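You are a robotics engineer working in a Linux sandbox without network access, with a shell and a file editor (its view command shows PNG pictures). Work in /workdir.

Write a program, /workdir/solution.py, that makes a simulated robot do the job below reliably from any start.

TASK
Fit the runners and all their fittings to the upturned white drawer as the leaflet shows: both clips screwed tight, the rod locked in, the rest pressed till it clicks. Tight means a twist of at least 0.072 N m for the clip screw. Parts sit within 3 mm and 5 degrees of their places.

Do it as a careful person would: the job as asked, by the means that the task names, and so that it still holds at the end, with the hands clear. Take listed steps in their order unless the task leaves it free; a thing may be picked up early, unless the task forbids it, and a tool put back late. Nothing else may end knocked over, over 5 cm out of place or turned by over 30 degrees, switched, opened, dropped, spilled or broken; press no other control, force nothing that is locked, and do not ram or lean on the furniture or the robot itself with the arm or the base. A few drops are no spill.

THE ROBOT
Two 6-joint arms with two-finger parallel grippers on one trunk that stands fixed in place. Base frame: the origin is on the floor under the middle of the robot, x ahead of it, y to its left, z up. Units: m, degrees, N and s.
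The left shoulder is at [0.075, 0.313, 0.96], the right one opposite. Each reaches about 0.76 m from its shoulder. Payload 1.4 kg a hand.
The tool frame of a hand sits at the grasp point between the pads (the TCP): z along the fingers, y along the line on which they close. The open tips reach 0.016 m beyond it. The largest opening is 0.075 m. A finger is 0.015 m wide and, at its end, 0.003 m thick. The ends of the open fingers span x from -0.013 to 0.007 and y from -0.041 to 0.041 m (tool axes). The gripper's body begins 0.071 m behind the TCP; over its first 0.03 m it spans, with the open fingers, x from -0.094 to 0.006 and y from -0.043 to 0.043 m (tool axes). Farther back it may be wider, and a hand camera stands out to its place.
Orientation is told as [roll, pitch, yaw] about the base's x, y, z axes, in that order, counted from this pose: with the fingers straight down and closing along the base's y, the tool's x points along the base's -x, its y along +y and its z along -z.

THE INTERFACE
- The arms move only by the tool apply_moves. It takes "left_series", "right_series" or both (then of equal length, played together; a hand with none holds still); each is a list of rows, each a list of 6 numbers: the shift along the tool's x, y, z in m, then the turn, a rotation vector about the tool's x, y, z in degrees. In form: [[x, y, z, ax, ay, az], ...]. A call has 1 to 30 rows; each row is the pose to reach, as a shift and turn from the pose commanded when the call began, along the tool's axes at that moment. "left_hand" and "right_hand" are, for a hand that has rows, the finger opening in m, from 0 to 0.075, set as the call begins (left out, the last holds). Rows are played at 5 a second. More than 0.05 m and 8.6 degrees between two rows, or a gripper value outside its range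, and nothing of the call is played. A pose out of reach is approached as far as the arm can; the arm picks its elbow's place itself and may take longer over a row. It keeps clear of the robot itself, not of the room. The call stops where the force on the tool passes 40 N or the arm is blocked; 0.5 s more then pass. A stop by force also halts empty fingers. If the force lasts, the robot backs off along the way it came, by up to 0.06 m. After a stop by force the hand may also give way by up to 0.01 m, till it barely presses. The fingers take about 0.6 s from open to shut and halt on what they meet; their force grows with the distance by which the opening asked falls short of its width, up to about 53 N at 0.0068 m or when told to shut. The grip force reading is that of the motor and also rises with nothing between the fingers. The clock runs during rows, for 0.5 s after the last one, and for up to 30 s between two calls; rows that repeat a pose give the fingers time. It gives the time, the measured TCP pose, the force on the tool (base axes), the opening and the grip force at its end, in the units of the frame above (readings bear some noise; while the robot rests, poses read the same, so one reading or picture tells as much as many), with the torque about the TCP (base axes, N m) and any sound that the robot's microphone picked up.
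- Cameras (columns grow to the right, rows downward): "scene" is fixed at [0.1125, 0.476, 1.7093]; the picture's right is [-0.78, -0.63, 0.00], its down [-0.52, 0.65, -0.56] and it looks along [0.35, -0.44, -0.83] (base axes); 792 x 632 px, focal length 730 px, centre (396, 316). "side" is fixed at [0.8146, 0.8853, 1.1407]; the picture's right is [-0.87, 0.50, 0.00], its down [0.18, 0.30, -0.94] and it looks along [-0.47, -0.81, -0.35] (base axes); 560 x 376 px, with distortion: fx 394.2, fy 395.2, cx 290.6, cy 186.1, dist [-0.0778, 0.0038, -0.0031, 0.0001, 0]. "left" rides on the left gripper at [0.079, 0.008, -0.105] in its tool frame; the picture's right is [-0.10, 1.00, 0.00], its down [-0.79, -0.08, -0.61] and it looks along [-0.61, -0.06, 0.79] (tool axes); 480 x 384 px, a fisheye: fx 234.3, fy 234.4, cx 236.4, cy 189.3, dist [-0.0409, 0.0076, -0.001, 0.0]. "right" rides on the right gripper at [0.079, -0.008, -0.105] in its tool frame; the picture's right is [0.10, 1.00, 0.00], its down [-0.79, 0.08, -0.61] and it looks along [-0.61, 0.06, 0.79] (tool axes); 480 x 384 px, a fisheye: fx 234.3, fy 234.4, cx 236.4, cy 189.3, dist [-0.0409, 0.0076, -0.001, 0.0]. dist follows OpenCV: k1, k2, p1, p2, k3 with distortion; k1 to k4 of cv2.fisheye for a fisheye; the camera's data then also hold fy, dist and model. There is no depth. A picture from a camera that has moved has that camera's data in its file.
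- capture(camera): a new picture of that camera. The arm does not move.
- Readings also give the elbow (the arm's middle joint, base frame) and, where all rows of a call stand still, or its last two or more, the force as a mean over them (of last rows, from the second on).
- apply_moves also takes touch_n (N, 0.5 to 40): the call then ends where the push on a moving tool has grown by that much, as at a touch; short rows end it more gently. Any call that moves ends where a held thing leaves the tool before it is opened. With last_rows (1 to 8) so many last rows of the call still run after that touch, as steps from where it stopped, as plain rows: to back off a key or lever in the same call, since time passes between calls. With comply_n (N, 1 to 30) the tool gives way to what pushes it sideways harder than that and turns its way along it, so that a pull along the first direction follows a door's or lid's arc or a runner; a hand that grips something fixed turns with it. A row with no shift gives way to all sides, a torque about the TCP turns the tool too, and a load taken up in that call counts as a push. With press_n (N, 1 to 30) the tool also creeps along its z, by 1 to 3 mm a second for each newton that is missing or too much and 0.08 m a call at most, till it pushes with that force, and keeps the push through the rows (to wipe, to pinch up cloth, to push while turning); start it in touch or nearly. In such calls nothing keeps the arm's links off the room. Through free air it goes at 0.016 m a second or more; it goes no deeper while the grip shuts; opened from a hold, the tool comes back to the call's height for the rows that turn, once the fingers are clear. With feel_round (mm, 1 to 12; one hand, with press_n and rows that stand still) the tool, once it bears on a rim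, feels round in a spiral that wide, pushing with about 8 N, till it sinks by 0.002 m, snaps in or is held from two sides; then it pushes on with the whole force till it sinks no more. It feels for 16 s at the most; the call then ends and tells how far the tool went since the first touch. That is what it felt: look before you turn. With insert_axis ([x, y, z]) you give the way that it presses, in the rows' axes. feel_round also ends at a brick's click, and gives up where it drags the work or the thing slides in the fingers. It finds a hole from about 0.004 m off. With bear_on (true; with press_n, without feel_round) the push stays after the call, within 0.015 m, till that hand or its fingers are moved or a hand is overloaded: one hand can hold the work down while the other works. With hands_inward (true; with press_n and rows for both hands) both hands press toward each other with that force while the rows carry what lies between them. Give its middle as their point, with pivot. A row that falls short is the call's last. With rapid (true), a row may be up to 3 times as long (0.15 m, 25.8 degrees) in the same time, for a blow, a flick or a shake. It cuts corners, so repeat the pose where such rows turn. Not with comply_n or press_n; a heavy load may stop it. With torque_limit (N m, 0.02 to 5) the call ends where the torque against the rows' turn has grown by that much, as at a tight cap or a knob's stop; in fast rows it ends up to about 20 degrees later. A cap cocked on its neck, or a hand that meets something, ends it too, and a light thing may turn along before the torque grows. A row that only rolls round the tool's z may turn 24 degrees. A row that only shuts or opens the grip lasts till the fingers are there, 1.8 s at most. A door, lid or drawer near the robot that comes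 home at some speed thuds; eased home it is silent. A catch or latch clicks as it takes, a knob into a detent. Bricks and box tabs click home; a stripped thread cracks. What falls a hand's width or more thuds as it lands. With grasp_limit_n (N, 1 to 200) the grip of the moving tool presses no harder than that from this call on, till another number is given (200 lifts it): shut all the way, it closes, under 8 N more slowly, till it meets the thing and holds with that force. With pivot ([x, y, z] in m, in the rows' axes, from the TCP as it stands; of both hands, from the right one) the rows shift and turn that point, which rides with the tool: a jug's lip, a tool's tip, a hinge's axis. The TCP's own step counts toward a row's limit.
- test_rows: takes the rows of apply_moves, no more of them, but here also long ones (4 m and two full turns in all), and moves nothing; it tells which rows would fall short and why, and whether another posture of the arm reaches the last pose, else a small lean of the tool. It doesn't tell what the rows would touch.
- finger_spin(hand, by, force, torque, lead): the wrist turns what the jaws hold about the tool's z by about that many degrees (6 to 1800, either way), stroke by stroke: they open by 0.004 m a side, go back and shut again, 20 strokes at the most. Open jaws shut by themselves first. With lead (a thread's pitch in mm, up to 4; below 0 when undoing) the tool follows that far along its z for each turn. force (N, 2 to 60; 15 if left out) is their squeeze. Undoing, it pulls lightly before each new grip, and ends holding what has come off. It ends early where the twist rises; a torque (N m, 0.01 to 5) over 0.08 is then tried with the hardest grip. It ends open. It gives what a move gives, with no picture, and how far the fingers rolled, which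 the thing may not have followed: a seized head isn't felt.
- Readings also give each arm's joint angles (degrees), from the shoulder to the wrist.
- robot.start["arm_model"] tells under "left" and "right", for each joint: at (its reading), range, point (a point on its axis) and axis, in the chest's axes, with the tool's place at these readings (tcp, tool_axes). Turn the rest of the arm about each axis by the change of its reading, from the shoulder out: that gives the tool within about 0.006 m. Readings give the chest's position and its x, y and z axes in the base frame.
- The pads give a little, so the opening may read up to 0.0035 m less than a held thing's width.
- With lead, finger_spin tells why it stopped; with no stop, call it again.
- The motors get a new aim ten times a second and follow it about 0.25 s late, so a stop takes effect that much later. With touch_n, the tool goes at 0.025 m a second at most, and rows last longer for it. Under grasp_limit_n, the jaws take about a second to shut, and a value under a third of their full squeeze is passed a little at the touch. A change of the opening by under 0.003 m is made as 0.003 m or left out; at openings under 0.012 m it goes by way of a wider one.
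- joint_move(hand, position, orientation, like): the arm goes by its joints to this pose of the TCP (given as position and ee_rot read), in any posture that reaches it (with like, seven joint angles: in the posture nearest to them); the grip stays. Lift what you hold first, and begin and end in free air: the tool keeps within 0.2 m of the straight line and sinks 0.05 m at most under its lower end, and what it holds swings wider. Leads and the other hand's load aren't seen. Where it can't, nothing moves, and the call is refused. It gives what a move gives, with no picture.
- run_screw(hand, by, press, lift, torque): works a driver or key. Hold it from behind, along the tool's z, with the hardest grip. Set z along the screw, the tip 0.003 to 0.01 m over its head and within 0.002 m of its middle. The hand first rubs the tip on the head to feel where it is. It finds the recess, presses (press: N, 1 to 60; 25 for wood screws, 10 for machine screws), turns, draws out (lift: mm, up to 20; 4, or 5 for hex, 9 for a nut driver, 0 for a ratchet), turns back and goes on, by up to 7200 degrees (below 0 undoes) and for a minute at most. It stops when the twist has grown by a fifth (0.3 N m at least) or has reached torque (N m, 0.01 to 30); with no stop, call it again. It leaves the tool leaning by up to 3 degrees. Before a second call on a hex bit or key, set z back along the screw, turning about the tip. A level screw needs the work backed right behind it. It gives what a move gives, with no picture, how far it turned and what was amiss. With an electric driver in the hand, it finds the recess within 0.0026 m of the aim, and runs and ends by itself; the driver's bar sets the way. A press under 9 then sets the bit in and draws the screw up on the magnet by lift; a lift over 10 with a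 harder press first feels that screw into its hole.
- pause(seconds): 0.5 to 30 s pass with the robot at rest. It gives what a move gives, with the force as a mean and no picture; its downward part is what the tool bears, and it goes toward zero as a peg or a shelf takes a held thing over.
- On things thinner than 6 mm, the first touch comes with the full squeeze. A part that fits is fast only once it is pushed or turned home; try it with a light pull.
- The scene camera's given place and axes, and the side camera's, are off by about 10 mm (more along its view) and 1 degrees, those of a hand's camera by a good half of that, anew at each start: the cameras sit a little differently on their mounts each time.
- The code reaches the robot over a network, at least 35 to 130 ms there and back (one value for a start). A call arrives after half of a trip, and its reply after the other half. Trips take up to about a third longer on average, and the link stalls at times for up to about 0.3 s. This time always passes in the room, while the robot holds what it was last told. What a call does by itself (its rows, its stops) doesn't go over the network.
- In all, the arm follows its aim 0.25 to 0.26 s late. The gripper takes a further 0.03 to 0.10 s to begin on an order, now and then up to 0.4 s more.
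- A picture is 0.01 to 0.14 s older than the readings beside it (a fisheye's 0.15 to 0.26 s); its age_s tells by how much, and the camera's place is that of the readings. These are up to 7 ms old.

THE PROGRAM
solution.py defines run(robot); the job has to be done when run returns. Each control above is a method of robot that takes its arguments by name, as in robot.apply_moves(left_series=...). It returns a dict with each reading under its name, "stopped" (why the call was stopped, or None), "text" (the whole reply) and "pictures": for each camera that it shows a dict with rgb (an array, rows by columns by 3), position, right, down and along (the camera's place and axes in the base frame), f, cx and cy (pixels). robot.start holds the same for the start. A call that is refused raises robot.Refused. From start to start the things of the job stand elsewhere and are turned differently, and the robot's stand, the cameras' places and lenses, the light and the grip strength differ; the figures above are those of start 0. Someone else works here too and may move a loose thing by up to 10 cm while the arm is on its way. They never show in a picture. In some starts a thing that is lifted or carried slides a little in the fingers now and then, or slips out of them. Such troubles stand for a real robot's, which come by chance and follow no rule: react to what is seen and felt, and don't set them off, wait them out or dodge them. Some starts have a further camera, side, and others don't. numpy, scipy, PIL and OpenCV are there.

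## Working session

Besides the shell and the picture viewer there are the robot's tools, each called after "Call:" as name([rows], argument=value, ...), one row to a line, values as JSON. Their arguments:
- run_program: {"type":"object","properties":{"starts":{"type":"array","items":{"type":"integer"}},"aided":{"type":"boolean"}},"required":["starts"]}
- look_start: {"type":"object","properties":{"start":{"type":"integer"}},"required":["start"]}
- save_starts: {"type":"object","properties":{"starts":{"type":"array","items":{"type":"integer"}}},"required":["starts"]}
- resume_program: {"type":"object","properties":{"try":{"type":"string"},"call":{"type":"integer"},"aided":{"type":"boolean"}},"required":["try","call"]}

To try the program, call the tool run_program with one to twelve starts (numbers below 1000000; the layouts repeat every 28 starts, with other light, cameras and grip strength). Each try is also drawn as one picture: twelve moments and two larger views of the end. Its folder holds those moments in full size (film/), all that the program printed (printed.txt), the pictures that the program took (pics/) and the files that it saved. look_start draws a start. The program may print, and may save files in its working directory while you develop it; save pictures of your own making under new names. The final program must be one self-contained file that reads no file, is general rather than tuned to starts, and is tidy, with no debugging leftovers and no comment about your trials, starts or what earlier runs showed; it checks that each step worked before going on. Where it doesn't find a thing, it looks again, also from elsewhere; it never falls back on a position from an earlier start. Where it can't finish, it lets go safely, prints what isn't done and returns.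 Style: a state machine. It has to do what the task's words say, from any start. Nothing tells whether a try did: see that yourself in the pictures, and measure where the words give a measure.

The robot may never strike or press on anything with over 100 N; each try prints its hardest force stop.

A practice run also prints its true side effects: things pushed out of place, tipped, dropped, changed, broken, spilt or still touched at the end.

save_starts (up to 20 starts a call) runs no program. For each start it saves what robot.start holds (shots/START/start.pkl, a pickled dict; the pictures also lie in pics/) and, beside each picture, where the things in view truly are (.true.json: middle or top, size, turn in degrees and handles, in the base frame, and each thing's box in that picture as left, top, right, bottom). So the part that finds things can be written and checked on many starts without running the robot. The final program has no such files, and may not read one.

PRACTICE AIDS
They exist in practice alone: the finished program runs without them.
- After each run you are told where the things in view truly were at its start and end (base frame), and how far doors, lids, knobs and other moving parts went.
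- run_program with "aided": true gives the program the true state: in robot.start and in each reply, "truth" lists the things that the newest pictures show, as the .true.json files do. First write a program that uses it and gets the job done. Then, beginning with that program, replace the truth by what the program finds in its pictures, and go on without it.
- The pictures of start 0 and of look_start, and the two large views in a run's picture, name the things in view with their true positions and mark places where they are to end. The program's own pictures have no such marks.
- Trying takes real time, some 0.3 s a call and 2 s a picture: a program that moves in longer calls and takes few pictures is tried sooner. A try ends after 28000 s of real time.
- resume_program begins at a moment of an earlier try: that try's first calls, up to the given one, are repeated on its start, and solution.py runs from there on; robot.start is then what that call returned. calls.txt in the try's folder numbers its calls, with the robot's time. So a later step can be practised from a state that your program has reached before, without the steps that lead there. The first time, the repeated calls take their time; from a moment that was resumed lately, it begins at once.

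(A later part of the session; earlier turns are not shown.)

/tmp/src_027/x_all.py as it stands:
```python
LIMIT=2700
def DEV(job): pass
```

```bash
cd /workdir; cat src/g_space.py; cat src/x_all.py src/x_run.py src/x_dev.py
```

```text
# ---------------------------------------------------------------- free space

MARGINS = (0.5, 1.5, 2.5, 4, 6, 9, 13, 18)
HEADROOM = (0.3, 0.7, 1.0, 1.2, 4, 8, 12, 17)
BALLS = (21, 35, 47)
CORNER, CELLS = vec(-0.48, -0.68), (940, 1360)
TRAVEL = 5


def hand_points():
    """Points on a hand's skin in mm, with the finger that carries each and how much extra room it wants."""
    rows = []
    profile = np.array(FINGER)[::-1]
    for z in (TIP / MM, 8, 5, 2, -1, -4, -8, -13, -18, -24, -30, -37, -45, -53, -62, -71):
        near, far, a, b, c, d = (np.interp(z, profile[:, 0], profile[:, k]) for k in range(1, 7))
        zone = int(z < -6) + int(z < -32)
        for s in np.linspace(0, 1, 2 + int((near - far) / (7, 10, 20)[zone])):
            skin = [c + s * (d - c)] + [a + s * (b - a)] * (s in (0, 1))
            rows += [[near + s * (far - near), side * y, z, side, zone] for y in skin for side in (1, -1)]
    rows += [[x, y, z, 0, 2] for x in (-94, -69, -44, -19, 6) for y in (-43, 0, 43) for z in (-71, -86, -101) if y or x in (-94, 6)]
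    rows += [[-88, 0, -115, 0, 2], [10, 0, -114, 0, 3], [35, 0, -114, 0, 3], [58, 0, -114, 0, 3]]
    return np.array(sorted(rows, key=lambda row: row[4]), np.float32)


SKIN = hand_points()
TIP_SKIN = int((SKIN[:, 4] == 0).sum())


def skin_at(R, p, opening, rows=SKIN):
    points = (rows[:, :3] * MM) @ R.transpose(0, 2, 1).astype(np.float32) + p[:, None].astype(np.float32)
    return points + rows[:, 3:4] * (R[:, :, 1] * (np.asarray(opening) / 2).reshape(-1, 1)).astype(np.float32)[:, None]


def paint_heights(heights, bodies):
    for body in bodies:
        for s in body.shape.solids:
            if s.flat:
                continue
            V = apply(body.T, s.V)
            low = np.clip(np.floor((V[:, :2].min(0) - CORNER) / MM), 0, CELLS).astype(int)
            high = np.clip(np.ceil((V[:, :2].max(0) - CORNER) / MM), 0, CELLS).astype(int)
            x, y = (CORNER[k] + (np.arange(low[k], high[k]) + 0.5) * MM for k in (0, 1))
            top, bottom = np.full((len(x), len(y)), 1.0), np.full((len(x), len(y)), -1.0)
            for n, d in zip(s.N @ body.T[:3, :3].T, s.D):
                level = -(d - n @ body.T[:3, 3] + n[0] * x[:, None] + n[1] * y) / (n[2] if abs(n[2]) > 1e-5 else 1e-5)
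                top, bottom = (np.minimum(top, level), bottom) if n[2] > -1e-5 else (top, np.maximum(bottom, level))
            window = heights[low[0]:high[0], low[1]:high[1]]
            np.maximum(window, np.where(top >= bottom, top * 1e4, -1000).astype(np.int16), out=window)
    return heights


def ground_heights(table, feet):
    """The table at this pose, with the leaflets behind the board and the room's sides, in tenths of a mm."""
    u, v = np.meshgrid(*[CORNER[k] / MM + np.arange(CELLS[k], dtype=np.float32) + 0.5 for k in (0, 1)], indexing='ij')
    x, y = (a * u + b * v + c / MM for a, b, _, c in inv(table)[:2])
    heights = np.where(x > -196, 0.0, -100.0)
    behind = x - foot_at(feet, y * MM) / MM + 4
    heights = np.where(behind > 0, np.minimum(1.74 * behind, 270), heights)
    heights[(y > 640) & (x > -196)] = 100
    heights[y < -585] = 600
    return (heights * 10).astype(np.int16)


def disk(radius):
    s = np.arange(-int(radius + 0.5), int(radius + 0.5) + 1)
    return (np.hypot(s[:, None], s) <= radius + 0.5).astype(np.uint8)


class Space:
    """Height maps of what stands on the table, grown by several margins."""

    def __init__(self, scene, without=None):
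        self.table = scene.table.T
        self.heights = grown = paint_heights(scene.ground.copy(), scene.landmarks(without) + scene.surroundings(without)[1:])
        self.fine = np.empty((len(MARGINS), *CELLS), np.int16)
        reached = 0
        for k, (margin, headroom) in enumerate(zip(MARGINS, HEADROOM)):
            grown, reached = cv2.dilate(grown, disk(int(margin + 0.5) - reached)), int(margin + 0.5)
            self.fine[k] = grown + int(10 * headroom)
        small = cv2.dilate(self.heights, np.ones((4, 4), np.uint8), anchor=(0, 0))[::4, ::4]
        self.coarse = np.array([np.max([cv2.dilate(small, disk(s * r / 4)) + int(10 * r * math.sqrt(1 - max(s - 0.2, 0) ** 2))
                                        for s in (0.3, 0.55, 0.8, 1.0)], 0) for r in BALLS])

    @staticmethod
    def cells(points, size=1):
        i, j = (np.clip(((points[..., k] - CORNER[k]) * (1000 / size)).astype(np.int32), 0, CELLS[k] // size - 1) for k in (0, 1))
        return i * (CELLS[1] // size) + j

    def height(self, points, level=None):
        return (self.heights if level is None else self.fine[level]).ravel()[self.cells(np.asarray(points))] * 1e-4

    def levels(self, points, zones, most):
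        """For each set of points, how many of the margins it keeps: 0 means that it strikes something."""
        cells, z = self.cells(points) + zones * self.heights.size, points[..., 2] * 1e4
        kept, alive = np.zeros(len(points), int), np.arange(len(points))
        for level in range(most):
            at = np.minimum(cells[alive] + level * self.heights.size, cells[alive] % self.heights.size + self.fine[1:].size)
            alive = alive[(z[alive] > self.fine.ravel()[at]).all(1)]
            kept[alive] += 1
        return kept

    def clearance(self, hand, R, p, q, opening, most=4, spare=0.0):
        """The number of margins that the hand keeps at each of these poses."""
        opening = np.broadcast_to(opening, len(p))
        centres, sizes = balls_at(hand, R, p, q), np.array([0, 1, 1, 2, 2, 2])
        over = centres[..., 2] - self.coarse.ravel()[self.cells(centres, 4) + sizes * self.coarse[0].size] * 1e-4
        kept = np.where(over.min(1) > spare, most, 0)
        for rows in (SKIN[:TIP_SKIN], SKIN[TIP_SKIN:]):
            alive = np.flatnonzero(kept)
            for i in np.array_split(alive, 1 + len(alive) // 2000):
                kept[i] = np.minimum(kept[i], self.levels(skin_at(R[i], p[i], opening[i], rows), rows[:, 4].astype(np.int32), most))
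        return kept

    def sight(self, eyes, point):
        """Whether the point can be seen from each of these places."""
        s = np.r_[np.arange(0.004, 0.04, 0.004), np.arange(0.04, 0.2, 0.01)]
        ways = (eyes - point) / np.linalg.norm(eyes - point, axis=1, keepdims=True)
        line = point + ways[:, None] * s[:, None]
        return (line[..., 2] > self.height(line)).all(1)


def stack(poses):
    poses = np.asarray(poses)
    return poses[:, :3, :3], poses[:, :3, 3]


def route(arm, space, goal, load=None):
    """Joint angles to pass on the way to the joint angles goal, clear of everything; load is points in the tool frame."""
    hand, start, opening = arm.hand, arm.q, max(arm.opening, arm.width)

    def raised(q, height, back):
        T = forward(hand, q)
        inward = unit((shoulder(hand) - T[:3, 3]) * vec(1, 1, 0))
        return np.clip(solve(hand, shifted(T, height * EZ + back * inward)), FLOOR + 0.06, HIGH - 0.06)

    def kept(stops):
        path = np.vstack([np.linspace(a, b, 2 + int(np.abs(b - a).max() / 0.03)) for a, b in zip(stops, stops[1:])])
        R, p = arm.calibration.true_many(path)
        levels = space.clearance(hand, R, p, path, opening, TRAVEL + 1, 0.006)
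        if load is not None:
            levels = np.minimum(levels, space.levels(load @ R.transpose(0, 2, 1) + p[:, None], 0, TRAVEL + 1))
        ends = [np.linalg.norm(p - p[k], axis=1) + 0.15 * np.abs(path - path[k]).max(1) for k in (0, -1)]
        wanted = np.minimum(np.minimum(levels[0] + ends[0] // 0.02, levels[-1] + ends[1] // 0.02), TRAVEL + 1)
        room = room_of(hand, path, opening)
        cramped = np.maximum(min(room[0], room[-1], 2.0) - 0.5 - room, 0).sum()
        overboard = 0 if load is None else np.maximum(min(p[0, 0], p[-1, 0], -0.15) - 0.012 - p[:, 0], 0).sum() / 0.05
        floor = np.minimum(np.minimum(p[0, 2] + 0.3 * ends[0], p[-1, 2] + 0.3 * ends[1]) - 0.008, 0.065)
        skimming = np.maximum(floor - p[:, 2], 0).sum() / 0.03
        return float(np.sum(np.maximum(wanted - levels, 0) ** 2 * (1 + 3 * (levels < 2))) + cramped + overboard + skimming)

    plans = [[start, goal]]
    low = [forward(hand, q)[2, 3] - TABLE_HEIGHT for q in (start, goal)]
    for top in (0.06, 0.1, 0.14, 0.18, 0.22, 0.27):
        for back in (0.0, 0.05, -0.06, -0.12):
            lifts = [[raised(q, h, back * (h > 0.03)) for h in sorted({min(top - z, 0.03), top - z}) if h > 0]
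                     for q, z in zip((start, goal), low)]
            plans.append([start] + lifts[0] + lifts[1][::-1] + [goal])
    for top in (0.2, 0.27):
        lifts = [raised(q, max(top - z, 0), 0) for q, z in zip((start, goal), low)]
        plans.append([start, lifts[0], arm.rest, lifts[1], goal])
    backed = [[solve(hand, forward(hand, q) @ pose(None, -0.07 * EZ))] if room_of(hand, raised(q, 0.04, 0)[None], opening)[0] < 1 else []
              for q in (start, goal)]
    if any(backed):
        plans += [[start] + backed[0] + plan[1 + 2 * len(backed[0]):-1 - 2 * len(backed[1])] + backed[1] + [goal] for plan in plans]
    faults = []
    for plan in plans:
        faults.append(kept(plan))
        if faults[-1] == 0:
            break
    return plans[int(np.argmin(faults))][1:], min(faults)


def attitudes(leans, step):
    """Tool orientations: every lean in every direction, with every roll."""
    turns = [turn(EZ, a) @ turn(EY, -lean) @ turn(EZ, roll - a) @ DOWN for lean in leans
             for a in np.arange(0, 360, 360 / max(1, round(360 * math.sin(math.radians(lean)) / step)))
             for roll in np.arange(-180, 180, step)]
    return np.array(turns)


VIEW_ATTITUDES = attitudes((0, 15, 30, 45, 60), 20)
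VIEW_RAYS = np.array([[0, -0.15, 1], [0, -0.5, 1], [0.45, -0.25, 1], [-0.45, -0.25, 1], [0, 0.1, 1]])


def viewpoint(arm, space, point, distance, others=(), steep=1.0):
    """Joint angles from which the hand's camera sees the point well, and from another side than the others did."""
    rays = VIEW_RAYS / np.linalg.norm(VIEW_RAYS, axis=1, keepdims=True)
    spots = np.vstack([apply(arm.mount, rays * distance * s) for s in (1, 1.25, 1.6, 2.1)])
    R = np.repeat(VIEW_ATTITUDES, len(spots), 0)
    p = point - (VIEW_ATTITUDES @ spots.T).transpose(0, 2, 1).reshape(-1, 3)
    q, room = arm.calibration.joints_many(R, p)
    eyes = p + R @ arm.mount[:3, 3]
    far = np.linalg.norm(eyes - point, axis=1)
    ways = (eyes - point) / far[:, None]
    cost = 3 * np.log(far / distance) + steep * 3 * (1 - ways[:, 2]) + 0.5 * np.abs(q - arm.q).max(1) \
        + np.tile([0, 0.2, 0.3, 0.3, 0.3], len(p) // len(rays))
    for eye in others:
        cost += 4 * np.exp(-(np.degrees(np.arccos(np.clip(ways @ unit(eye - point), -1, 1))) / 32) ** 2)
    for shunned in arm.shunned:
        cost += 8 * np.exp(-((q - shunned) ** 2).sum(1) / 0.3)
    tips = p[:, 2] + TIP * R[:, 2, 2] - 0.04 * np.abs(R[:, 2, 1])
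    order = np.flatnonzero((room > 4) & (tips > max(point[2] + 0.022, 0.036)))
    order = order[np.argsort(cost[order])][:1500]
    if not len(order):
        return None
    free = space.clearance(arm.hand, R[order], p[order], q[order], WIDEST, TRAVEL + 3, 0.012) > TRAVEL + 2
    hidden = sum(~space.sight(eyes[order], point + d * EZ) for d in (0.0, 0.006, 0.014))
    eye, spot = (apply(inv(arm.calibration.base), P) for P in (eyes[order], point))
    passing = eye + (spot - eye) * np.clip((eye[:, 2:] - 0.857) / np.maximum(eye[:, 2:] - spot[2], MM), 0, 1)
    hidden = hidden + np.clip((0.195 - passing[:, 0]) / 0.005, 0, 6) * (np.abs(passing[:, 1]) < 0.47)
    total = cost[order] + hidden + 100 * ~free
    return q[order[total.argmin()]] if total.min() < 50 else None
LIMIT=3000
def DEV(job):
    if START not in (393,395,413):
        def skip():
            job.part.state='home';return job.choose
        job.tighten=skip

def fmt(a):
    if isinstance(a,(float,np.floating)): return f'{a:.4g}'
    if isinstance(a,np.ndarray): return '['+' '.join(f'{x:.1f}' for x in a.ravel())+']'
    if isinstance(a,(tuple,list)): return '('+' '.join(map(fmt,a))+')'
    return str(a)
SPY=None
HOST=dict(clip='',screw='clip',wheel='clip',lever='clip',runner='',damper='runner',buffer='runner',bearing='runner',rod='bearing',lock='bearing')
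def note(*a): log(f'{SPY.t:5.0f} '+' '.join(map(fmt,a)))
def truths():
    B=inv(BOARD);return [dict(t,centre=apply(B,t['centre'])) for t in SPY.truth]
def truth_of(job,part,near):
    if not SPY.truth or BOARD is None: return None
    L=[t for t in truths() if NAMES[part.kind.name] in t['name']]
    if not L: return None
    t=min(L,key=lambda t:norm(t['centre']-near))
    return t if norm(t['centre']-near)<0.12 else None
def told(job,part,near):
    t=truth_of(job,part,near)
    return '' if t is None else 'TRUE'+fmt((t['centre']*1e3,t['yaw'],t['tilt']))
def told_off(job,part,T):
    c=part.body(T).centre();t=truth_of(job,part,c)
    return f'tilt {between(T[:3,2],EZ):.0f}'+('' if t is None else f"/{t['tilt']} ERR"+fmt((c-t['centre'])*1e3))
def note_board(job,M):
    global BOARD
    if BOARD is not None:
        SPY.capture(camera='scene');A,B=[],[]
        for p in job.scene.parts:
            if p.state in('slot','home'):
                c=p.body().centre();guess=apply(BOARD0@inv(job.scene.table.T),c)
                L=[t['centre'] for t in SPY.truth if NAMES[p.kind.name] in t['name'] and norm(t['centre']-guess)<0.03]
                if len(L)==1: A.append(c[:2]);B.append(L[0][:2])
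        if len(A)>2:
            A,B=np.array(A),np.array(B);a,b=A-A.mean(0),B-B.mean(0);R=turn(EZ,math.degrees(math.atan2((a[:,0]*b[:,1]-a[:,1]*b[:,0]).sum(),(a*b).sum())))
            BOARD=pose(R,np.r_[B.mean(0)-R[:2,:2]@A.mean(0),.72])
    ends=lambda T:vec(*[apply(T,HANDLE_Y*s*EY)[0] for s in(1,-1)],T[1,3])*1e3
    note('moved',ends(inv(job.scene.table.T)),'' if BOARD is None else ('TRUE',ends(inv(BOARD0)@BOARD)),'corr',off(M,np.eye(4)))
VIEWS=open('views.pk','wb')
def note_view(job,view,expected):
    SPY.pics+=1
    d=keep(view,hand=job.arm.hand,n=SPY.pics,call=SPY.n,tool=view.tool,held=job.held,part=job.part and job.part.name,parts=[(p.state,p.T) for p in job.scene.parts],q=job.arm.q,mount=job.arm.mount,base=job.arm.calibration.base,table=job.scene.table.T,feet=dict(job.scene.feet));del d['rgb']
    pickle.dump(d,VIEWS);VIEWS.flush();note(f'  view {SPY.pics} #{SPY.n}',round(view.score,2),off(view.tool,expected))
def att(T): return f"lean{between(T[:3,2],-EZ):.0f}{'c' if T[2,0]<-0.05 else 'f'} cz{T[2,1]:.1f}"
def note_part(job): note('==',job.part.name,job.part.state,job.part.tries,f'#{SPY.n}',job.part.body().centre()*1e3,f'tilt {between(job.part.T[:3,2],EZ):.0f}')
def note_take(job,t):
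    if t is None: return note('take NONE')
    G=inv(t.held);note(f'take {t.plan.arm.hand[0].upper()} {t.strain:.1f}/{t.cost:.1f} w{t.width*1e3:.0f} o{t.opening*1e3:.0f}',att(t.tool),'tip',apply(G,(0,0,TIP))*1e3,'c',G[:3,1],'ROUGH'*t.rough)
def note_leave(job,L): note('leave',L and (L[1],att(L[0]@inv(job.held)),L[0][:3,3]*1e3,f'tilt {between(L[0][:3,2],EZ):.0f}'))
def run(robot):
    global SPY,BOARD,BOARD0
    SPY=robot=Spy(robot);BOARD=BOARD0=true_board(robot) if robot.start.get('truth') else None
    job=Job(robot);DEV(job);state,troubles=job.park,0;skipped=[];late=False
    while troubles<25:
        if state is None: break
        if state==job.restore:
            p=next((p for p in job.order if p.state!='home'),None)
            if p is not None and p.tries>MOST_TRIES and robot.t<LIMIT:
                skipped.append(p);note('GIVE UP',p.name)
                job.order=[o for o in job.order if o is not p and not(HOST[o.kind.name]==p.kind.name and p.hand in(o.hand,'left' if o.kind.name=='rod' else ''))];state=job.choose
        if robot.t>LIMIT and job.held is None and state==job.choose and not late:
            note('TIME');late=True;skipped+=job.order;job.order=[];job.unsurveyed=[]
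        if robot.t>LIMIT+400: break
        try: state=state()
        except Exception as e:
            note('TROUBLE',state.__name__,repr(e)[:100],traceback.format_exc()[-700:] if not isinstance(e,Trouble) else [f.name for f in traceback.extract_tb(e.__traceback__)][1:-1]);state=job.recover;troubles+=1+4*(not isinstance(e,Trouble))
    note('END',stamp(robot))
    print('left:',[p.name for p in skipped+job.order if p.state!='home'],'troubles',troubles,stamp(robot)[:40])

import pickle,os,time,traceback,resource
np.set_printoptions(precision=2,suppress=True,linewidth=200)
LOG=open('log.txt','w',buffering=1)
def log(*a): print(*a,file=LOG)
NAMES={'clip':'locking clip','screw':'clip screw','wheel':'height wheel','lever':'release lever','runner':'runner','damper':'soft close damper','buffer':'end buffer','bearing':'rod bearing','rod':'pinion rod','lock':'rod lock'}
def true_board(robot):
    t=[t for t in robot.start['truth'] if t['name']=='right runner'][0]['centre']
    return pose(None,(t[0],t[1]+0.212,0.72))
class Spy:
    def __init__(s,robot): s.r=robot;s.start=robot.start;s.Refused=robot.Refused;s.n=0;s.pics=0;s.real={};s.t0=time.time();s.truth=robot.start.get('truth');s.t=0
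    def __getattr__(s,name):
        def call(**k):
            t0=time.time();r=getattr(s.r,name)(**k);s.real[name]=s.real.get(name,0)+time.time()-t0;s.n+=1;s.t=r.get('t',s.t)
            if r.get('truth'): s.truth=r['truth']
            extra={a:b for a,b in r.items() if a not in('text','pictures','truth','t','taken','stops so far','head pan, tilt') and not a.startswith(('left_','right_','chest')) and 'joints allow' not in a and b}
            if extra: log(f'   #{s.n} t={s.t:.0f}',name,extra)
            return r
        return call
def told(robot,board,part,near):
    L=[t for t in robot.truth if NAMES[part.kind.name] in t['name']]
    if not L: return None
    t=min(L,key=lambda t:norm(t['centre']-board[:3,3]-near))
    return ((t['centre']-board[:3,3])*1e3).round(0),t['yaw'],t['tilt'],((np.array(t['foot_top_z'])-.72)*1e3).round(0)
def off(A,B): return np.r_[(A-B)[:3,3]*1e3,np.degrees(log3(A[:3,:3]@B[:3,:3].T))]
def stamp(robot): return f"sim {robot.t:.0f} calls {robot.n} real {time.time()-robot.t0:.0f} cpu {time.process_time():.0f} rss {resource.getrusage(0).ru_maxrss//1024} "+' '.join(f'{k} {v:.0f}' for k,v in robot.real.items())
def keep(view,**more):
    return dict(rgb=view.rgb.astype(np.uint8),T=view.T.copy(),focal=view.focal,middle=view.middle,dist=view.dist,model=view.model,own=[b.T for b in view.own],score=getattr(view,'score',0),**more)
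START=int(os.getcwd().split('start')[1]) if 'start' in os.getcwd() else 0
```

```bash
cd /workdir; cat src/h_grasp.py
```

```text
# ---------------------------------------------------------------- ways to hold a part

GRIP_POINT = vec(1, 0, 7) * MM
TAKING_GAPS = ((7, 7, 0.0), (4.5, 4.5, 0.4), (2.7, 2.7, 1.3), (1.2, 6, 2.2), (6, 1.2, 2.2))
LEAVING_GAPS = ((3.5, 3.5, 0.0), (1.7, 1.7, 0.8))
TIGHTNESS = vec(np.inf, 4.0, 1.8, 0.7, 0.0)
REGRASP = 5.0
TIPS = (0, 24, 51, 12)
SLANTS = attitudes(range(0, 66, 5), 10)
STAGES = [(-0.09, 0.3), (-0.11, 0.23), (-0.03, 0.23), (0.0, 0.31), (-0.03, 0.02), (0.07, 0.25), (-0.1, 0.34), (0.04, 0.03),
          (-0.04, 0.495), (0.04, 0.5), (-0.1, 0.52), (-0.01, 0.545)]


def pad_lines():
    """Places on and round a pad in mm: x, z, how far the pad recedes there, and 1 on its rim, 2 inside, 0 beside it."""
    profile, rows = np.array(FINGER)[::-1], []
    for z in (12.7, 10.6, 8.6, 6.6, 4.5, 2, -1, -5, -11, -19, -30, -44, -60):
        near, far, recess = (np.interp(z, profile[:, 0], profile[:, k]) for k in (1, 2, 3))
        for x in np.linspace(far + 0.3, near - 0.3, 2 + int((near - far) / (2.6 if z > -3 else 9))):
            rows.append([x, z, recess, 0 if z > 11 else 1 + (-3 < z < 9 and far + 1.5 < x < near - 1.5)])
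        rows += [[x, z, recess, 0] for x in (far - 2, near + 2)]
    return np.array(rows, np.float32)


PAD = pad_lines()


def extents(solids, points, axis):
    """Where lines through the points, along an axis of the solids' frame, first enter and last leave them."""
    low, high = np.full(len(points), np.inf), np.full(len(points), -np.inf)
    for s in solids:
        across = np.delete(np.arange(3), axis)
        at = np.flatnonzero(((points >= s.V.min(0)) & (points <= s.V.max(0)))[:, across].all(1))
        slope = np.where(np.abs(s.N[:, axis]) < 1e-6, 1e-6, s.N[:, axis])
        t = -(points[at][:, across] @ s.N[:, across].T + s.D) / slope
        enter, leave = t[:, slope < 0].max(1), t[:, slope > 0].min(1)
        at, enter, leave = at[enter < leave], enter[enter < leave], leave[enter < leave]
        low[at], high[at] = np.minimum(low[at], enter), np.maximum(high[at], leave)
    return low, high


class Grips:
    """Tool poses in a part's frame that hold it, with the width held, the width to pass over, a cost,
    and a number that grips of one attitude at about one place share."""

    def __init__(self, R, p, width, span, cost, family):
        self.R, self.p, self.width, self.span, self.cost, self.family = R, p, width, span, cost, family

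    def __len__(self):
        return len(self.p)

    @staticmethod
    def single(held, width):
        G = inv(held)
        return Grips(G[None, :3, :3], G[None, :3, 3], vec(width), vec(width), vec(0), np.zeros(1, int))

    @staticmethod
    def of(part):
        solids = [s for s in part.shape.solids if not s.flat]
        main = np.vstack([s.V for s in solids[:3 if part.kind.name == 'bearing' else 1]])
        low, high = np.maximum(main.min(0), -0.078), np.minimum(main.max(0), 0.078)
        if part.kind.name == 'damper':
            solids = solids[:-1]
        elif part.kind.name == 'screw':
            low[2] = -0.006
        steps = [np.linspace(a + MM, b - MM, 7 if b - a > 0.012 else 5) for a, b in zip(low, high)]
        along = None if part.axis is None else int(part.axis.argmax())
        found = []
        for axis in range(3) if along is None else (1, along):
            u, v = np.delete(np.arange(3), axis)
            spots = np.array([a * np.eye(3)[u] + b * np.eye(3)[v] for a in steps[u] for b in steps[v]])
            for sign in (1, -1)[:1 if axis == 1 and len(part.twins) > 1 else 2]:
                for swing in range(0, 1 if axis == along else 360, 5 if part.kind.name == 'screw' else 10):
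                    y = sign * np.eye(3)[axis]
                    z = turn(y, swing) @ np.eye(3)[u]
                    found.append(Grips._tried(part, solids, np.c_[np.cross(y, z), y, z], spots, axis, len(found)))
        return Grips(*map(np.concatenate, zip(*found)))

    @staticmethod
    def _tried(part, solids, R, spots, axis, attitude):
        p = spots - R @ GRIP_POINT
        lines = p[:, None] + (PAD[:, :2] * MM) @ R[:, ::2].T
        low, high = (e.reshape(len(p), -1) for e in extents(solids, lines.reshape(-1, 3), axis))
        low, high, on, inner = low + PAD[:, 2] * MM, high - PAD[:, 2] * MM, PAD[:, 3] > 0, PAD[:, 3] > 1
        bottom, top = np.minimum(low[:, on].min(1), 1), np.maximum(high[:, on].max(1), -1)
        both = (low < bottom[:, None] + 0.4 * MM) & (high > top[:, None] - 0.4 * MM)
        middle, count = (top + bottom) / 2, (both & inner).sum(1)
        span = 2 * np.maximum(high.max(1) - middle, middle - low.min(1))
        p[:, axis] += middle
        palm = (part.shape.points[::4] - p[:, None]) @ R
        clear = ~((palm[..., 2] < -0.06) & (palm[..., 0] > -0.1) & (palm[..., 0] < 0.11)).any(1)
        keep = np.flatnonzero((count > 1) & (span < WIDEST - 0.004) & (top - bottom > 0.003) & clear)
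        touch = both[keep] & on
        centre = touch @ PAD[:, :2] / touch.sum(1, keepdims=True)
        spread = np.sqrt((touch * ((PAD[:, :2] - centre[:, None]) ** 2).sum(2)).sum(1) / touch.sum(1))
        depth = TIP / MM - np.where(touch, PAD[:, 1], 99).min(1)
        lever = np.linalg.norm(np.delete(spots[keep] - part.balance, axis, 1), axis=1) / (0.6 * part.shape.radius + 0.004)
        cost = 2.5 / spread + 8 / depth ** 2 + 1.5 * (np.abs(centre[:, 0] - 1) / 6) ** 3 + 0.6 * lever ** 2 - 0.7
        family = 8 * attitude + np.fix(spots[keep, 0] / 0.0255).astype(int)
        return np.repeat(R[None], len(keep), 0), p[keep], (top - bottom)[keep], span[keep], cost, family


def ways_up(arm, R, p, sliding):
    """The way up from each tool pose; with sliding, one that keeps the pads sliding along the part.
    A hand that is down at the table, with the trunk over it, leaves backward."""
    under = (p[:, 2] + TIP * R[:, 2, 2] < 0.016) & (apply(inv(arm.calibration.base), p)[:, 0] < 0.2) & (R[:, 2, 0] > 0.3)
    ways = np.where(under[:, None], -R[:, :, 2] * vec(1, 1, 0.5), EZ - sliding * R[:, 2, 1:2] * R[:, :, 1])
    return ways / np.linalg.norm(ways, axis=1, keepdims=True)


def rate(arm, space, R, p, width, span, gaps, rise=0.0):
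    """The cost of standing at each tool pose with the fingers round a part, and the number of the best gaps."""
    cost, choice = np.full(len(p), np.inf), np.zeros(len(p), int)
    at = np.flatnonzero(R[:, 2, 2] < -0.25)
    if len(at):
        q, room = arm.calibration.joints_many(R[at], p[at], span[at] + 0.012)
        at, q, room = at[room > 2], q[room > 2], room[room > 2]
    if len(at) and rise:
        room = np.minimum(room, arm.calibration.joints_many(R[at], p[at] + rise * ways_up(arm, R[at], p[at], 0), span[at] + 0.012)[1])
        at, q, room = at[room > 2], q[room > 2], room[room > 2]
    if not len(at):
        return cost, choice
    shut = space.clearance(arm.hand, R[at], p[at], q, width[at])
    for k, (a, b, price) in enumerate(gaps):
        i = np.flatnonzero((cost[at] > price + TIGHTNESS[shut]) & (span[at] + (a + b) * MM < WIDEST))
        if len(i):
            j = at[i]
            level = space.clearance(arm.hand, R[j], p[j] + R[j, :, 1] * (a - b) * MM / 2, q[i], span[j] + (a + b) * MM)
            total = price + TIGHTNESS[np.minimum(level, shut[i])]
            choice[j[total < cost[j]]] = k
            cost[j] = np.minimum(cost[j], total)
    cost[at] += np.maximum(6 / room - 0.4, 0) + 1.5 * R[at, 2, 1] ** 2
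    return cost, choice


def pinches(points, middle, radius, R):
    """Places at which the tool, turned by R, pinches a body of these points: turns, places, widths, spans and costs."""
    up = unit(EZ - R[2, 1] * R[:, 1])
    across = np.cross(R[:, 1], up)
    sides = np.linspace(*np.clip(np.percentile((points - middle) @ across, (15, 85)), -0.06, 0.06), 5)
    p = np.array([middle + s * across + h * up for s in sides for h in (-0.007, -0.0045, -0.002, 0, 0.002)]) - R @ GRIP_POINT
    x, y, z = ((points @ R)[None] - (p @ R)[:, None]).astype(np.float32).transpose(2, 0, 1)
    depth = TIP - z
    inside = np.minimum(np.minimum(depth, 0.0068 - x), 0.75 * (x + 0.003 + 0.9 * depth))
    (low, high), (first, last), (inner, outer) = ((np.where(m, y, 1).min(1), np.where(m, y, -1).max(1))
                                                  for m in (inside > 0, inside > -0.002, (inside > 0) & (depth > 0.003)))
    keep = (outer - inner > 0.004) & (high - low < 0.06)
    ends = [(inside > 0) & (np.abs(y - end[:, None]) < 0.0008) for end in (low, high)]
    a, b = (np.c_[(x * m).sum(1), (z * m).sum(1)] / np.maximum(m.sum(1), 1)[:, None] for m in ends)
    width, centre = np.maximum(high - low, MM), (high + low) / 2
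    lever = np.linalg.norm(((middle - p) @ R)[:, ::2] - (a + b) / 2, axis=1) / (0.6 * radius + 0.004)
    slant = np.linalg.norm(a - b, axis=1) / width
    cost = 3 * slant ** 2 + ((width - outer + inner) / 0.002) ** 2 + 1.5 * lever ** 2
    keep &= cost < 6
    span = 2 * np.maximum(last - centre, centre - first)
    return np.repeat(R[None], keep.sum(), 0), (p + np.outer(centre, R[:, 1]))[keep], width[keep], span[keep], cost[keep]


def placed(grips, R, p):
    """The grips' tool poses for a part at each of these poses, and the number of the grip in each."""
    return (R[:, None] @ grips.R).reshape(-1, 3, 3), (grips.p @ R.transpose(0, 2, 1) + p[:, None]).reshape(-1, 3), \
        np.tile(np.arange(len(grips)), len(R))


def turned(R, p, turns, pivots):
    return turns @ R, pivots + (turns @ (p - pivots)[..., None])[..., 0]


class Plan:
    """Chooses grips that bring a part home, by way of laying it down and taking it anew where one grip won't do."""

    def __init__(self, arm, part, space, owner=None):
        """With owner, the plan of the hand on the part's side, that hand goes on from where this one lays the part down."""
        if part.grips is None:
            part.grips = Grips.of(part)
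        self.arm, self.part, self.space, self.grips, self.owner = arm, part, space, part.grips, owner
        self.onward = np.mean([self.at_seat(self.grips, lift).min(0) for lift in (0, -0.0006)], 0)
        self.stages = self.values = None

    def at_seat(self, grips, lift):
        """The cost of bringing the part home with each grip, for each of its turns that look the same."""
        part = self.part
        at = part.seat[:3, 3] + (part.kind.stands + lift) * EZ
        R, p, g = placed(grips, part.seat[:3, :3] @ part.twins, np.tile(at, (len(part.twins), 1)))
        cost = rate(self.arm, self.space, R, p, grips.width[g], grips.span[g], LEAVING_GAPS, part.kind.depth + 0.006)[0]
        at = np.flatnonzero(np.isfinite(cost))
        if len(at):
            pegs = ((part.pegs - grips.p[g[at]])[:, None] @ grips.R[g[at]])[:, 0]
            pushing = loaded(self.arm.hand, self.arm.calibration.joints_many(R[at], p[at])[0], pegs, -part.kind.push * EZ)
            cost[at] += np.clip(5 - room_of(self.arm.hand, pushing, grips.width[g[at]]), 0, 30)
        overhang = np.linalg.norm((R @ (WRIST - GRIP_POINT))[:, :2], axis=1)
        aside = np.linalg.norm((grips.p + grips.R @ GRIP_POINT - part.pegs)[g, :2], axis=1) / (0.012 + 0.1 * part.shape.radius)
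        return (cost + 3 * (1 + R[:, 2, 2]) + 5 * overhang + 0.6 * np.minimum(aside, 1.5) ** 2).reshape(len(part.twins), -1)

    def _stances(self, grips, down, tip):
        """Tool poses for the part lying on the plane z = 0, or held up to tip degrees short of that, from where it falls
        into place; their costs, grips and turns."""
        part = self.part
        turns, corners = facing(down) @ part.twins, (part.hull - part.balance).T.astype(np.float32)
        R, p, g = placed(grips, turns, -turns @ part.balance)
        twin = np.repeat(np.arange(len(turns)), len(grips))
        keep = R[:, 2, 2] < -math.cos(math.radians(75 + tip))
        keep &= (np.abs(R[:, 2, 1]) < 0.3) | (part.axis is None or len(grips) == 1)
        R, p, g, twin = R[keep], p[keep], g[keep], twin[keep]
        lean = np.cross(R[:, :, 2], -EZ) + 1e-9
        if part.long:
            lean = turns[twin, :, 0] * np.copysign(1, (lean * turns[twin, :, 0]).sum(1, keepdims=True))
        axes, tilts = lean / np.linalg.norm(lean, axis=1, keepdims=True), np.radians(np.arange(0, tip + 10, 3))
        up = (np.cos(tilts)[:, None, None] * EZ + np.sin(tilts)[:, None, None] * np.cross(EZ, axes))[:, :, None] @ turns[twin]
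        tall = -(up[:, :, 0].astype(np.float32) @ corners).min(2)
        steps = np.maximum((np.diff(tall, axis=0) > 0).cumprod(0).sum(0) - 3, 0)
        R, p = turned(R, p, Rotation.from_rotvec(axes * tilts[steps, None]).as_matrix() if len(R) else R, 0 * p)
        p[:, 2] += 0.0015 * (tip > 0) + tall[steps, np.arange(len(p))]
        sides = SKIN[:, 3] * R[:, 2, 1:2] * (grips.span[g, None] / 2 + 0.003)
        heights = (R[:, 2] @ SKIN[:, :3].T * MM + p[:, 2:] + sides) / MM
        level = sum((heights > np.take(HEADROOM, k + SKIN[:, 4].astype(int))).all(1) for k in range(4))
        cost = TIGHTNESS[level] + 0.5 * (tip > 0) + 0.15 * steps + np.maximum(steps - 8, 0)
        keep = (level > 0) & (R[:, 2, 2] < -0.25)
        return R[keep], p[keep], cost[keep], g[keep], twin[keep]

    def _on_stages(self, grips, rest, gaps, tip):
        """For each stage of this rest and each grip: the cost of standing there, and the tool poses that were judged."""
        stages = [s for s in self.stages if s[0] == rest]
        costs = np.full((len(stages), len(grips)), np.inf)
        if not stages:
            return costs, []
        R, p, flat, g, twin = self._stances(grips, self.part.rests[rest][0], tip)
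        if not len(p):
            return costs, []
        order = np.argsort(flat + 0.3 * grips.cost[g])
        _, first, member = np.unique((twin * 10000 + grips.family[g])[order], return_index=True, return_inverse=True)
        first, member = order[first], member[np.argsort(order)]
        frames = np.array([s[1] for s in stages])
        Rs, ps, _ = placed(Grips(R[first], p[first], *[None] * 4), frames[:, :3, :3], frames[:, :3, 3])
        each = np.tile(g[first], len(stages))
        cost = rate(self.arm, self.space, Rs, ps, grips.width[each], grips.span[each], gaps, 0.02)[0].reshape(len(stages), -1)
        cost = cost[:, member] + flat - np.minimum(flat[first][member], np.minimum(cost[:, member], 4))
        np.minimum.at(costs, (np.arange(len(stages))[:, None], g), cost)
        return costs, [frame @ pose(R[i], p[i]) for frame, i in zip(frames, cost.argmin(1))]

    def _places(self, side):
        """The middles of the stages on one side: on the drawer, on the board and on the table."""
        return [apply(self.space.table, vec(x, y * side, 0)) if y > 0.43 else vec(x, y * side, (BOARD_TOP if y > 0.15 else FLOOR_TOP) * MM)
                for x, y in STAGES]

    def _find_stages(self):
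        """Flat free places where the part can lie: the rest, a frame on the ground and the part's pose."""
        part, space, self.stages, places = self.part, self.space, [], 0
        for at in self._places(part.side):
            before = len(self.stages)
            if places == 4 or abs(at[1]) < 0.15 and list(PAINTS)[main_paint(part)] in ('ivory', 'steel', 'grey'):
                continue
            for rest, (down, margin) in enumerate(part.rests):
                for yaw in range(0, 360 * (margin > 9), 30):
                    frame, R = pose(turn(EZ, yaw), at), facing(down)
                    T = frame @ pose(R, -R @ part.balance - EZ * (R[2] @ (part.hull - part.balance).T).min())
                    points = apply(T, part.shape.points[::5])
                    if np.abs(space.height(points, 5) - HEADROOM[5] * MM - at[2]).max() < 0.002:
                        self.stages.append((rest, frame, T))
            places += len(self.stages) > before
        self.stages.sort(key=lambda s: s[0])

    def widen(self):
        """Works out what it costs to get home from each stage, and with each grip by way of a stage."""
        if self.stages is not None:
            return
        if self.owner:
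            self.owner.widen()
            self.stages, self.values = self.owner.stages, self.owner.values
        else:
            self._find_stages()
            self.values = np.zeros(0)
        if not self.stages:
            return
        rests = range(len(self.part.rests))
        tips = TIPS[:2 + self.part.long]
        lay = np.min([np.vstack([self._on_stages(self.grips, rest, LEAVING_GAPS[:1], tip)[0] for rest in rests]) for tip in tips], 0)
        if self.owner:
            self.onward = np.minimum(self.onward, (lay + self.values[:, None]).min(0))
            return
        take = np.vstack([self._on_stages(self.grips, rest, TAKING_GAPS[1:2], 0)[0] for rest in rests]) + self.grips.cost
        risk = np.array([REGRASP + 25 / self.part.rests[s[0]][1] for s in self.stages])
        for _ in range(4):
            self.values = (take + self.onward).min(1) + risk
            self.onward = np.minimum(self.onward, (lay + self.values[:, None]).min(0))

    def _as_it_lies(self):
        """What it costs to get home from a stage on which the part lies as it does now."""
        part = self.part
        rest = np.argmax([(part.twins @ down @ part.T[2, :3] * -1).max() + (margin > 9) for down, margin in part.rests])
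        return min([value for value, stage in zip(self.values, self.stages) if stage[0] == rest] + [80])

    def _best(self, R, p, width, span, cost, failed):
        """Of these tool poses round the part: the number, the open hand's pose, the opening and the cost of the best, or None."""
        if not len(p):
            return None
        more, choice = rate(self.arm, self.space, R, p, width, span, TAKING_GAPS, 0.02)
        cost = cost + more + 1.0 * (1 + R[:, 2, 2])
        for T in failed:
            cost += 4 * np.exp((np.sum(R * T[:3, :3], (1, 2)) - 3) / 0.15)
        for i in np.argsort(cost)[:min(np.isfinite(cost).sum(), 60)]:
            a, b, _ = TAKING_GAPS[choice[i]]
            tool, opening = pose(R[i], p[i] + R[i, :, 1] * (a - b) * MM / 2), span[i] + (a + b) * MM
            if self.open_above(tool, opening):
                return i, tool, opening, cost[i]
        return None

    def _gripping(self, failed):
        """The best of the grips that hold the part squarely."""
        part, grips, twins = self.part, self.grips, self.part.twins
        R, p, g = placed(grips, part.T[:3, :3] @ twins, np.tile(part.T[:3, 3], (len(twins), 1)))
        at = np.flatnonzero((R[:, 2, 2] < -0.3) & np.isfinite(self.onward[g]))
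        g = g[at]
        found = self._best(R[at], p[at], grips.width[g], grips.span[g], grips.cost[g] + self.onward[g], failed)
        if found is None:
            return None
        i, tool, opening, cost = found
        lying = part.T @ pose(twins[at[i] // len(grips)])
        held = inv(pose(grips.R[g[i]], grips.p[g[i]]))
        return Take(self, tool, opening, grips.width[g[i]], held, lying, cost - self.onward[g[i]], cost, False)

    def _snatching(self, failed):
        """The best way to pinch the part anyhow, only to carry it to where it can be gripped squarely."""
        part, R = self.part, SLANTS[np.abs(SLANTS[:, 2, 1]) < 0.5]
        points = apply(part.T, part.shape.points[::1 + len(part.shape.points) // 350]).astype(np.float32)
        middle = apply(part.T, part.balance)
        nearest = points[np.linalg.norm(points - self.arm.calibration.base[:3, 3] - shoulder(self.arm.hand), axis=1).argmin()]
        R = R[self.arm.calibration.joints_many(R, (middle + nearest) / 2 - R @ GRIP_POINT, 0.03)[1] > 1]
        R = R[np.argsort(2 * R[:, 2, 1] ** 2 + R[:, 2, 2] + np.random.default_rng(len(failed)).uniform(0, 1.5, len(R)))[:900]]
        found = [pinches(points, middle, part.shape.radius, attitude) for attitude in R]
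        if not found:
            return None
        R, p, width, span, cost = map(np.concatenate, zip(*found))
        found = self._best(R, p, width, span, cost + 2.5, failed)
        if found is None:
            return None
        i, tool, opening, cost = found
        return Take(self, tool, opening, width[i], inv(pose(R[i], p[i])) @ part.T, part.T, cost, cost + self._as_it_lies() + 1.5, True)

    def open_above(self, T, opening):
        p = T[:3, 3] + np.outer((0.004, 0.01, 0.018, 0.026), ways_up(self.arm, *stack([T]), 1)[0])
        R = np.repeat(T[None, :3, :3], len(p), 0)
        q, room = self.arm.calibration.joints_many(R, p, opening)
        return room.min() > 0.5 and self.space.clearance(self.arm.hand, R, p, q, opening, 1).all()

    def take(self, failed=()):
        """The best way to take the part from where it lies, or None; failed lists tool poses that didn't work."""
        best = self._gripping(failed)
        if best is None or best.cost > REGRASP + 3:
            self.widen()
            best = self._gripping(failed)
        if self.part.state == 'loose' and (best is None or best.cost > REGRASP + 3 and best.strain > 2.5):
            best = cheapest([best, self._snatching(failed)])
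        return best

    def leave(self, held, width, home=True):
        """Where the held part is to go: its pose, and whether that is its seat."""
        grip, part = Grips.single(held, width), self.part
        direct = np.min([self.at_seat(grip, lift)[:, 0] + lift / 0.001 for lift in (0, 0.0015)], 0) + (0 if home else np.inf)
        options = [(direct.min() - 2, part.seat @ pose(part.twins[direct.argmin()]), True)]
        if direct.min() > REGRASP + 3:
            self.widen()
            for rest in range(len(part.rests)):
                values = np.minimum(self.values[[s[0] == rest for s in self.stages]], 90)
                for tip in TIPS:
                    costs, tools = self._on_stages(grip, rest, LEAVING_GAPS, tip)
                    options += [(cost + value, tool @ held, False) for cost, value, tool in zip(costs[:, 0], values, tools)]
        best = min(options, key=lambda option: option[0])
        return best[1:] if np.isfinite(best[0]) else (self._anyhow(held, width), False)

    def _anyhow(self, held, width):
        """The pose in which the part comes nearest to a stage, however it then falls."""
        turns, corners = SLANTS[SLANTS[:, 2, 2] < -0.7][::3], apply(held, self.part.hull)
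        lowest = (turns[:, 2] @ corners.T).min(1)
        bottom = np.minimum(lowest, skin_at(turns, 0 * turns[:, 0], width + 0.007)[..., 2].min(1) - 0.0015)
        offsets = -(turns @ corners.mean(0)) * vec(1, 1, 0) - np.outer(bottom, EZ)
        places = [place * vec(1, 1, 0) for place in self._places(self.arm.side)]
        p = np.vstack([offsets + place + self.space.height(place, 7) * EZ - HEADROOM[7] * MM * EZ for place in places])
        R, widths = np.tile(turns, (len(places), 1, 1)), np.full(len(p), width)
        cost = np.minimum(rate(self.arm, self.space, R, p, widths, widths, LEAVING_GAPS, 0.02)[0], 50)
        drop = p[:, 2] + np.tile(lowest, len(places)) - np.repeat([self.space.height(place) for place in places], len(turns))
        best = np.argmin(cost + drop / 0.002 + R[:, 2, 2])
        return pose(R[best], p[best]) @ held


class Take:
    """A planned grip: the tool's pose and opening, the width held, the part's pose in the hand and where it lies,
    the cost of the grip alone (strain) and with all that follows, and whether it is a mere pinch."""

    def __init__(self, plan, tool, opening, width, held, lying, strain, cost, rough):
        self.plan, self.tool, self.opening, self.width, self.held = plan, tool, opening, width, held
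        self.lying, self.strain, self.cost, self.rough = lying, strain, cost, rough


def cheapest(takes):
    return min(filter(None, takes), key=lambda take: take.cost, default=None)


# ---------------------------------------------------------------- bringing a part into reach

HOOK_ATTITUDES = attitudes(range(30, 66, 5), 8)
HANDLES = {'left': ((-60, 60), 0.022, 0.02), 'right': ((-80, -50, -20, 10, 35, 60, 85), 0.0185, 0.046)}
DRAG_LIFT = 11


def slide(hand, distance):
    """The board's motion when this hand's end goes so far away from the robot and the other end stays."""
    return nudge(np.r_[0, 0, 0, 0, 0, -SIGN[hand] * distance / (HANDLE_Y + 0.43)], -0.43 * SIGN[hand] * EY)


def handle(arm, space, distance):
    """The tool's pose on the rod's cradle or on the driver's rails for dragging the board so far, or None.
    The hand leans the way that it pulls, as its wrist is weak across."""
    places, depth, width = HANDLES[arm.hand]
    way, best = np.sign(distance), (np.inf, None)
    for lean in range(5, 46, 5):
        R = np.repeat([turn(EY, way * lean) @ DOWN], len(places), 0)
        lowest = skin_at(R[:1], np.zeros((1, 3)), 0.0, SKIN[:TIP_SKIN])[..., 2].min()
        p = np.array([[x * MM - R[0, 0] @ GRIP_POINT, HANDLE_Y * arm.side, depth - lowest] for x in places])
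        q, room = arm.calibration.joints_many(R, p)
        for shift in (0, distance):
            moved, reaching = arm.calibration.joints_many(R, p + shift * EX)
            pulling = loaded(arm.hand, moved, GRIP_POINT, DRAG_LIFT * EZ + 12 * way * EX)
            room = np.minimum(room, np.minimum(reaching, room_of(arm.hand, pulling) + 2))
        level = space.clearance(arm.hand, R, p + MM * EZ, q, width + 0.012)
        cost = abs(lean - 32 + 8 * way) / 8 + TIGHTNESS[level] + np.where(room > 0.5, np.clip(7 - room, 0, None), np.inf)
        if cost.min() < best[0]:
            best = cost.min(), pose(R[0], p[cost.argmin()])
    return best[1]


def hook(arm, part, space, crowded, length):
    """Tool poses that draw the part toward the shoulder, with the shut fingertips behind it; crowded is the space with the part."""
    middle = apply(part.T, part.balance) * vec(1, 1, 0)
    way = unit((apply(arm.calibration.base, shoulder(arm.hand)) - middle) * vec(1, 1, 0))
    across, top = np.cross(EZ, way), crowded.height(middle + np.outer(np.arange(-0.01, 0.01, MM), way)).max()
    R = HOOK_ATTITUDES[HOOK_ATTITUDES[:, :, 2] @ way < -0.4]
    skin = skin_at(R, 0 * R[:, 0], 0.0, SKIN[SKIN[:, 4] < 2])
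    tips = skin[np.arange(len(R)), skin[..., 2].argmin(1)]
    best, steps = (np.inf, []), np.arange(0, length + 0.01, 0.005)
    for height in np.arange(0.002, max(top - 0.0045, 0.0021), 0.003):
        below = skin[..., 2] - tips[:, 2:] < max(top - height, 0.004)
        low, high = np.where(below, skin @ across, 1).min(1), np.where(below, skin @ across, -1).max(1)
        starts = middle + np.outer(height - tips[:, 2], EZ) - np.outer(tips @ way, way) - np.outer((low + high) / 2, across)
        at = np.arange(len(R))
        for behind in np.arange(0.004, part.shape.radius + 0.05, 0.002):
            p = starts[at] - behind * way
            q, room = arm.calibration.joints_many(R[at], p, 0.0) if len(at) else (None, at)
            if not (room > 2).any():
                break
            at, p, q, room = (a[room > 2] for a in (at, p, q, room))
            free = crowded.clearance(arm.hand, R[at], p, q, 0.0, 3) > 2
            cost = 3 * (1 + R[at, 2, 2]) + 4 * (height / top) ** 2 + 6 / room - (high - low)[at] / 0.02
            for i in np.flatnonzero(free)[np.argsort(cost[free])][:5]:
                Rs, ps = np.repeat(R[None, at[i]], len(steps), 0), p[i] + np.outer(steps, way)
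                qs, rooms = arm.calibration.joints_many(Rs, ps, 0.0)
                count = np.cumprod((rooms > 2) & (space.clearance(arm.hand, Rs, ps, qs, 0.0, 2) > 1)).sum()
                total = cost[i] + 4 * (1 - count / len(steps))
                if count > 3 and total < best[0]:
                    best = total, [pose(Rs[0], place) for place in ps[:count]]
            at = at[~free]
    return best[1]
```

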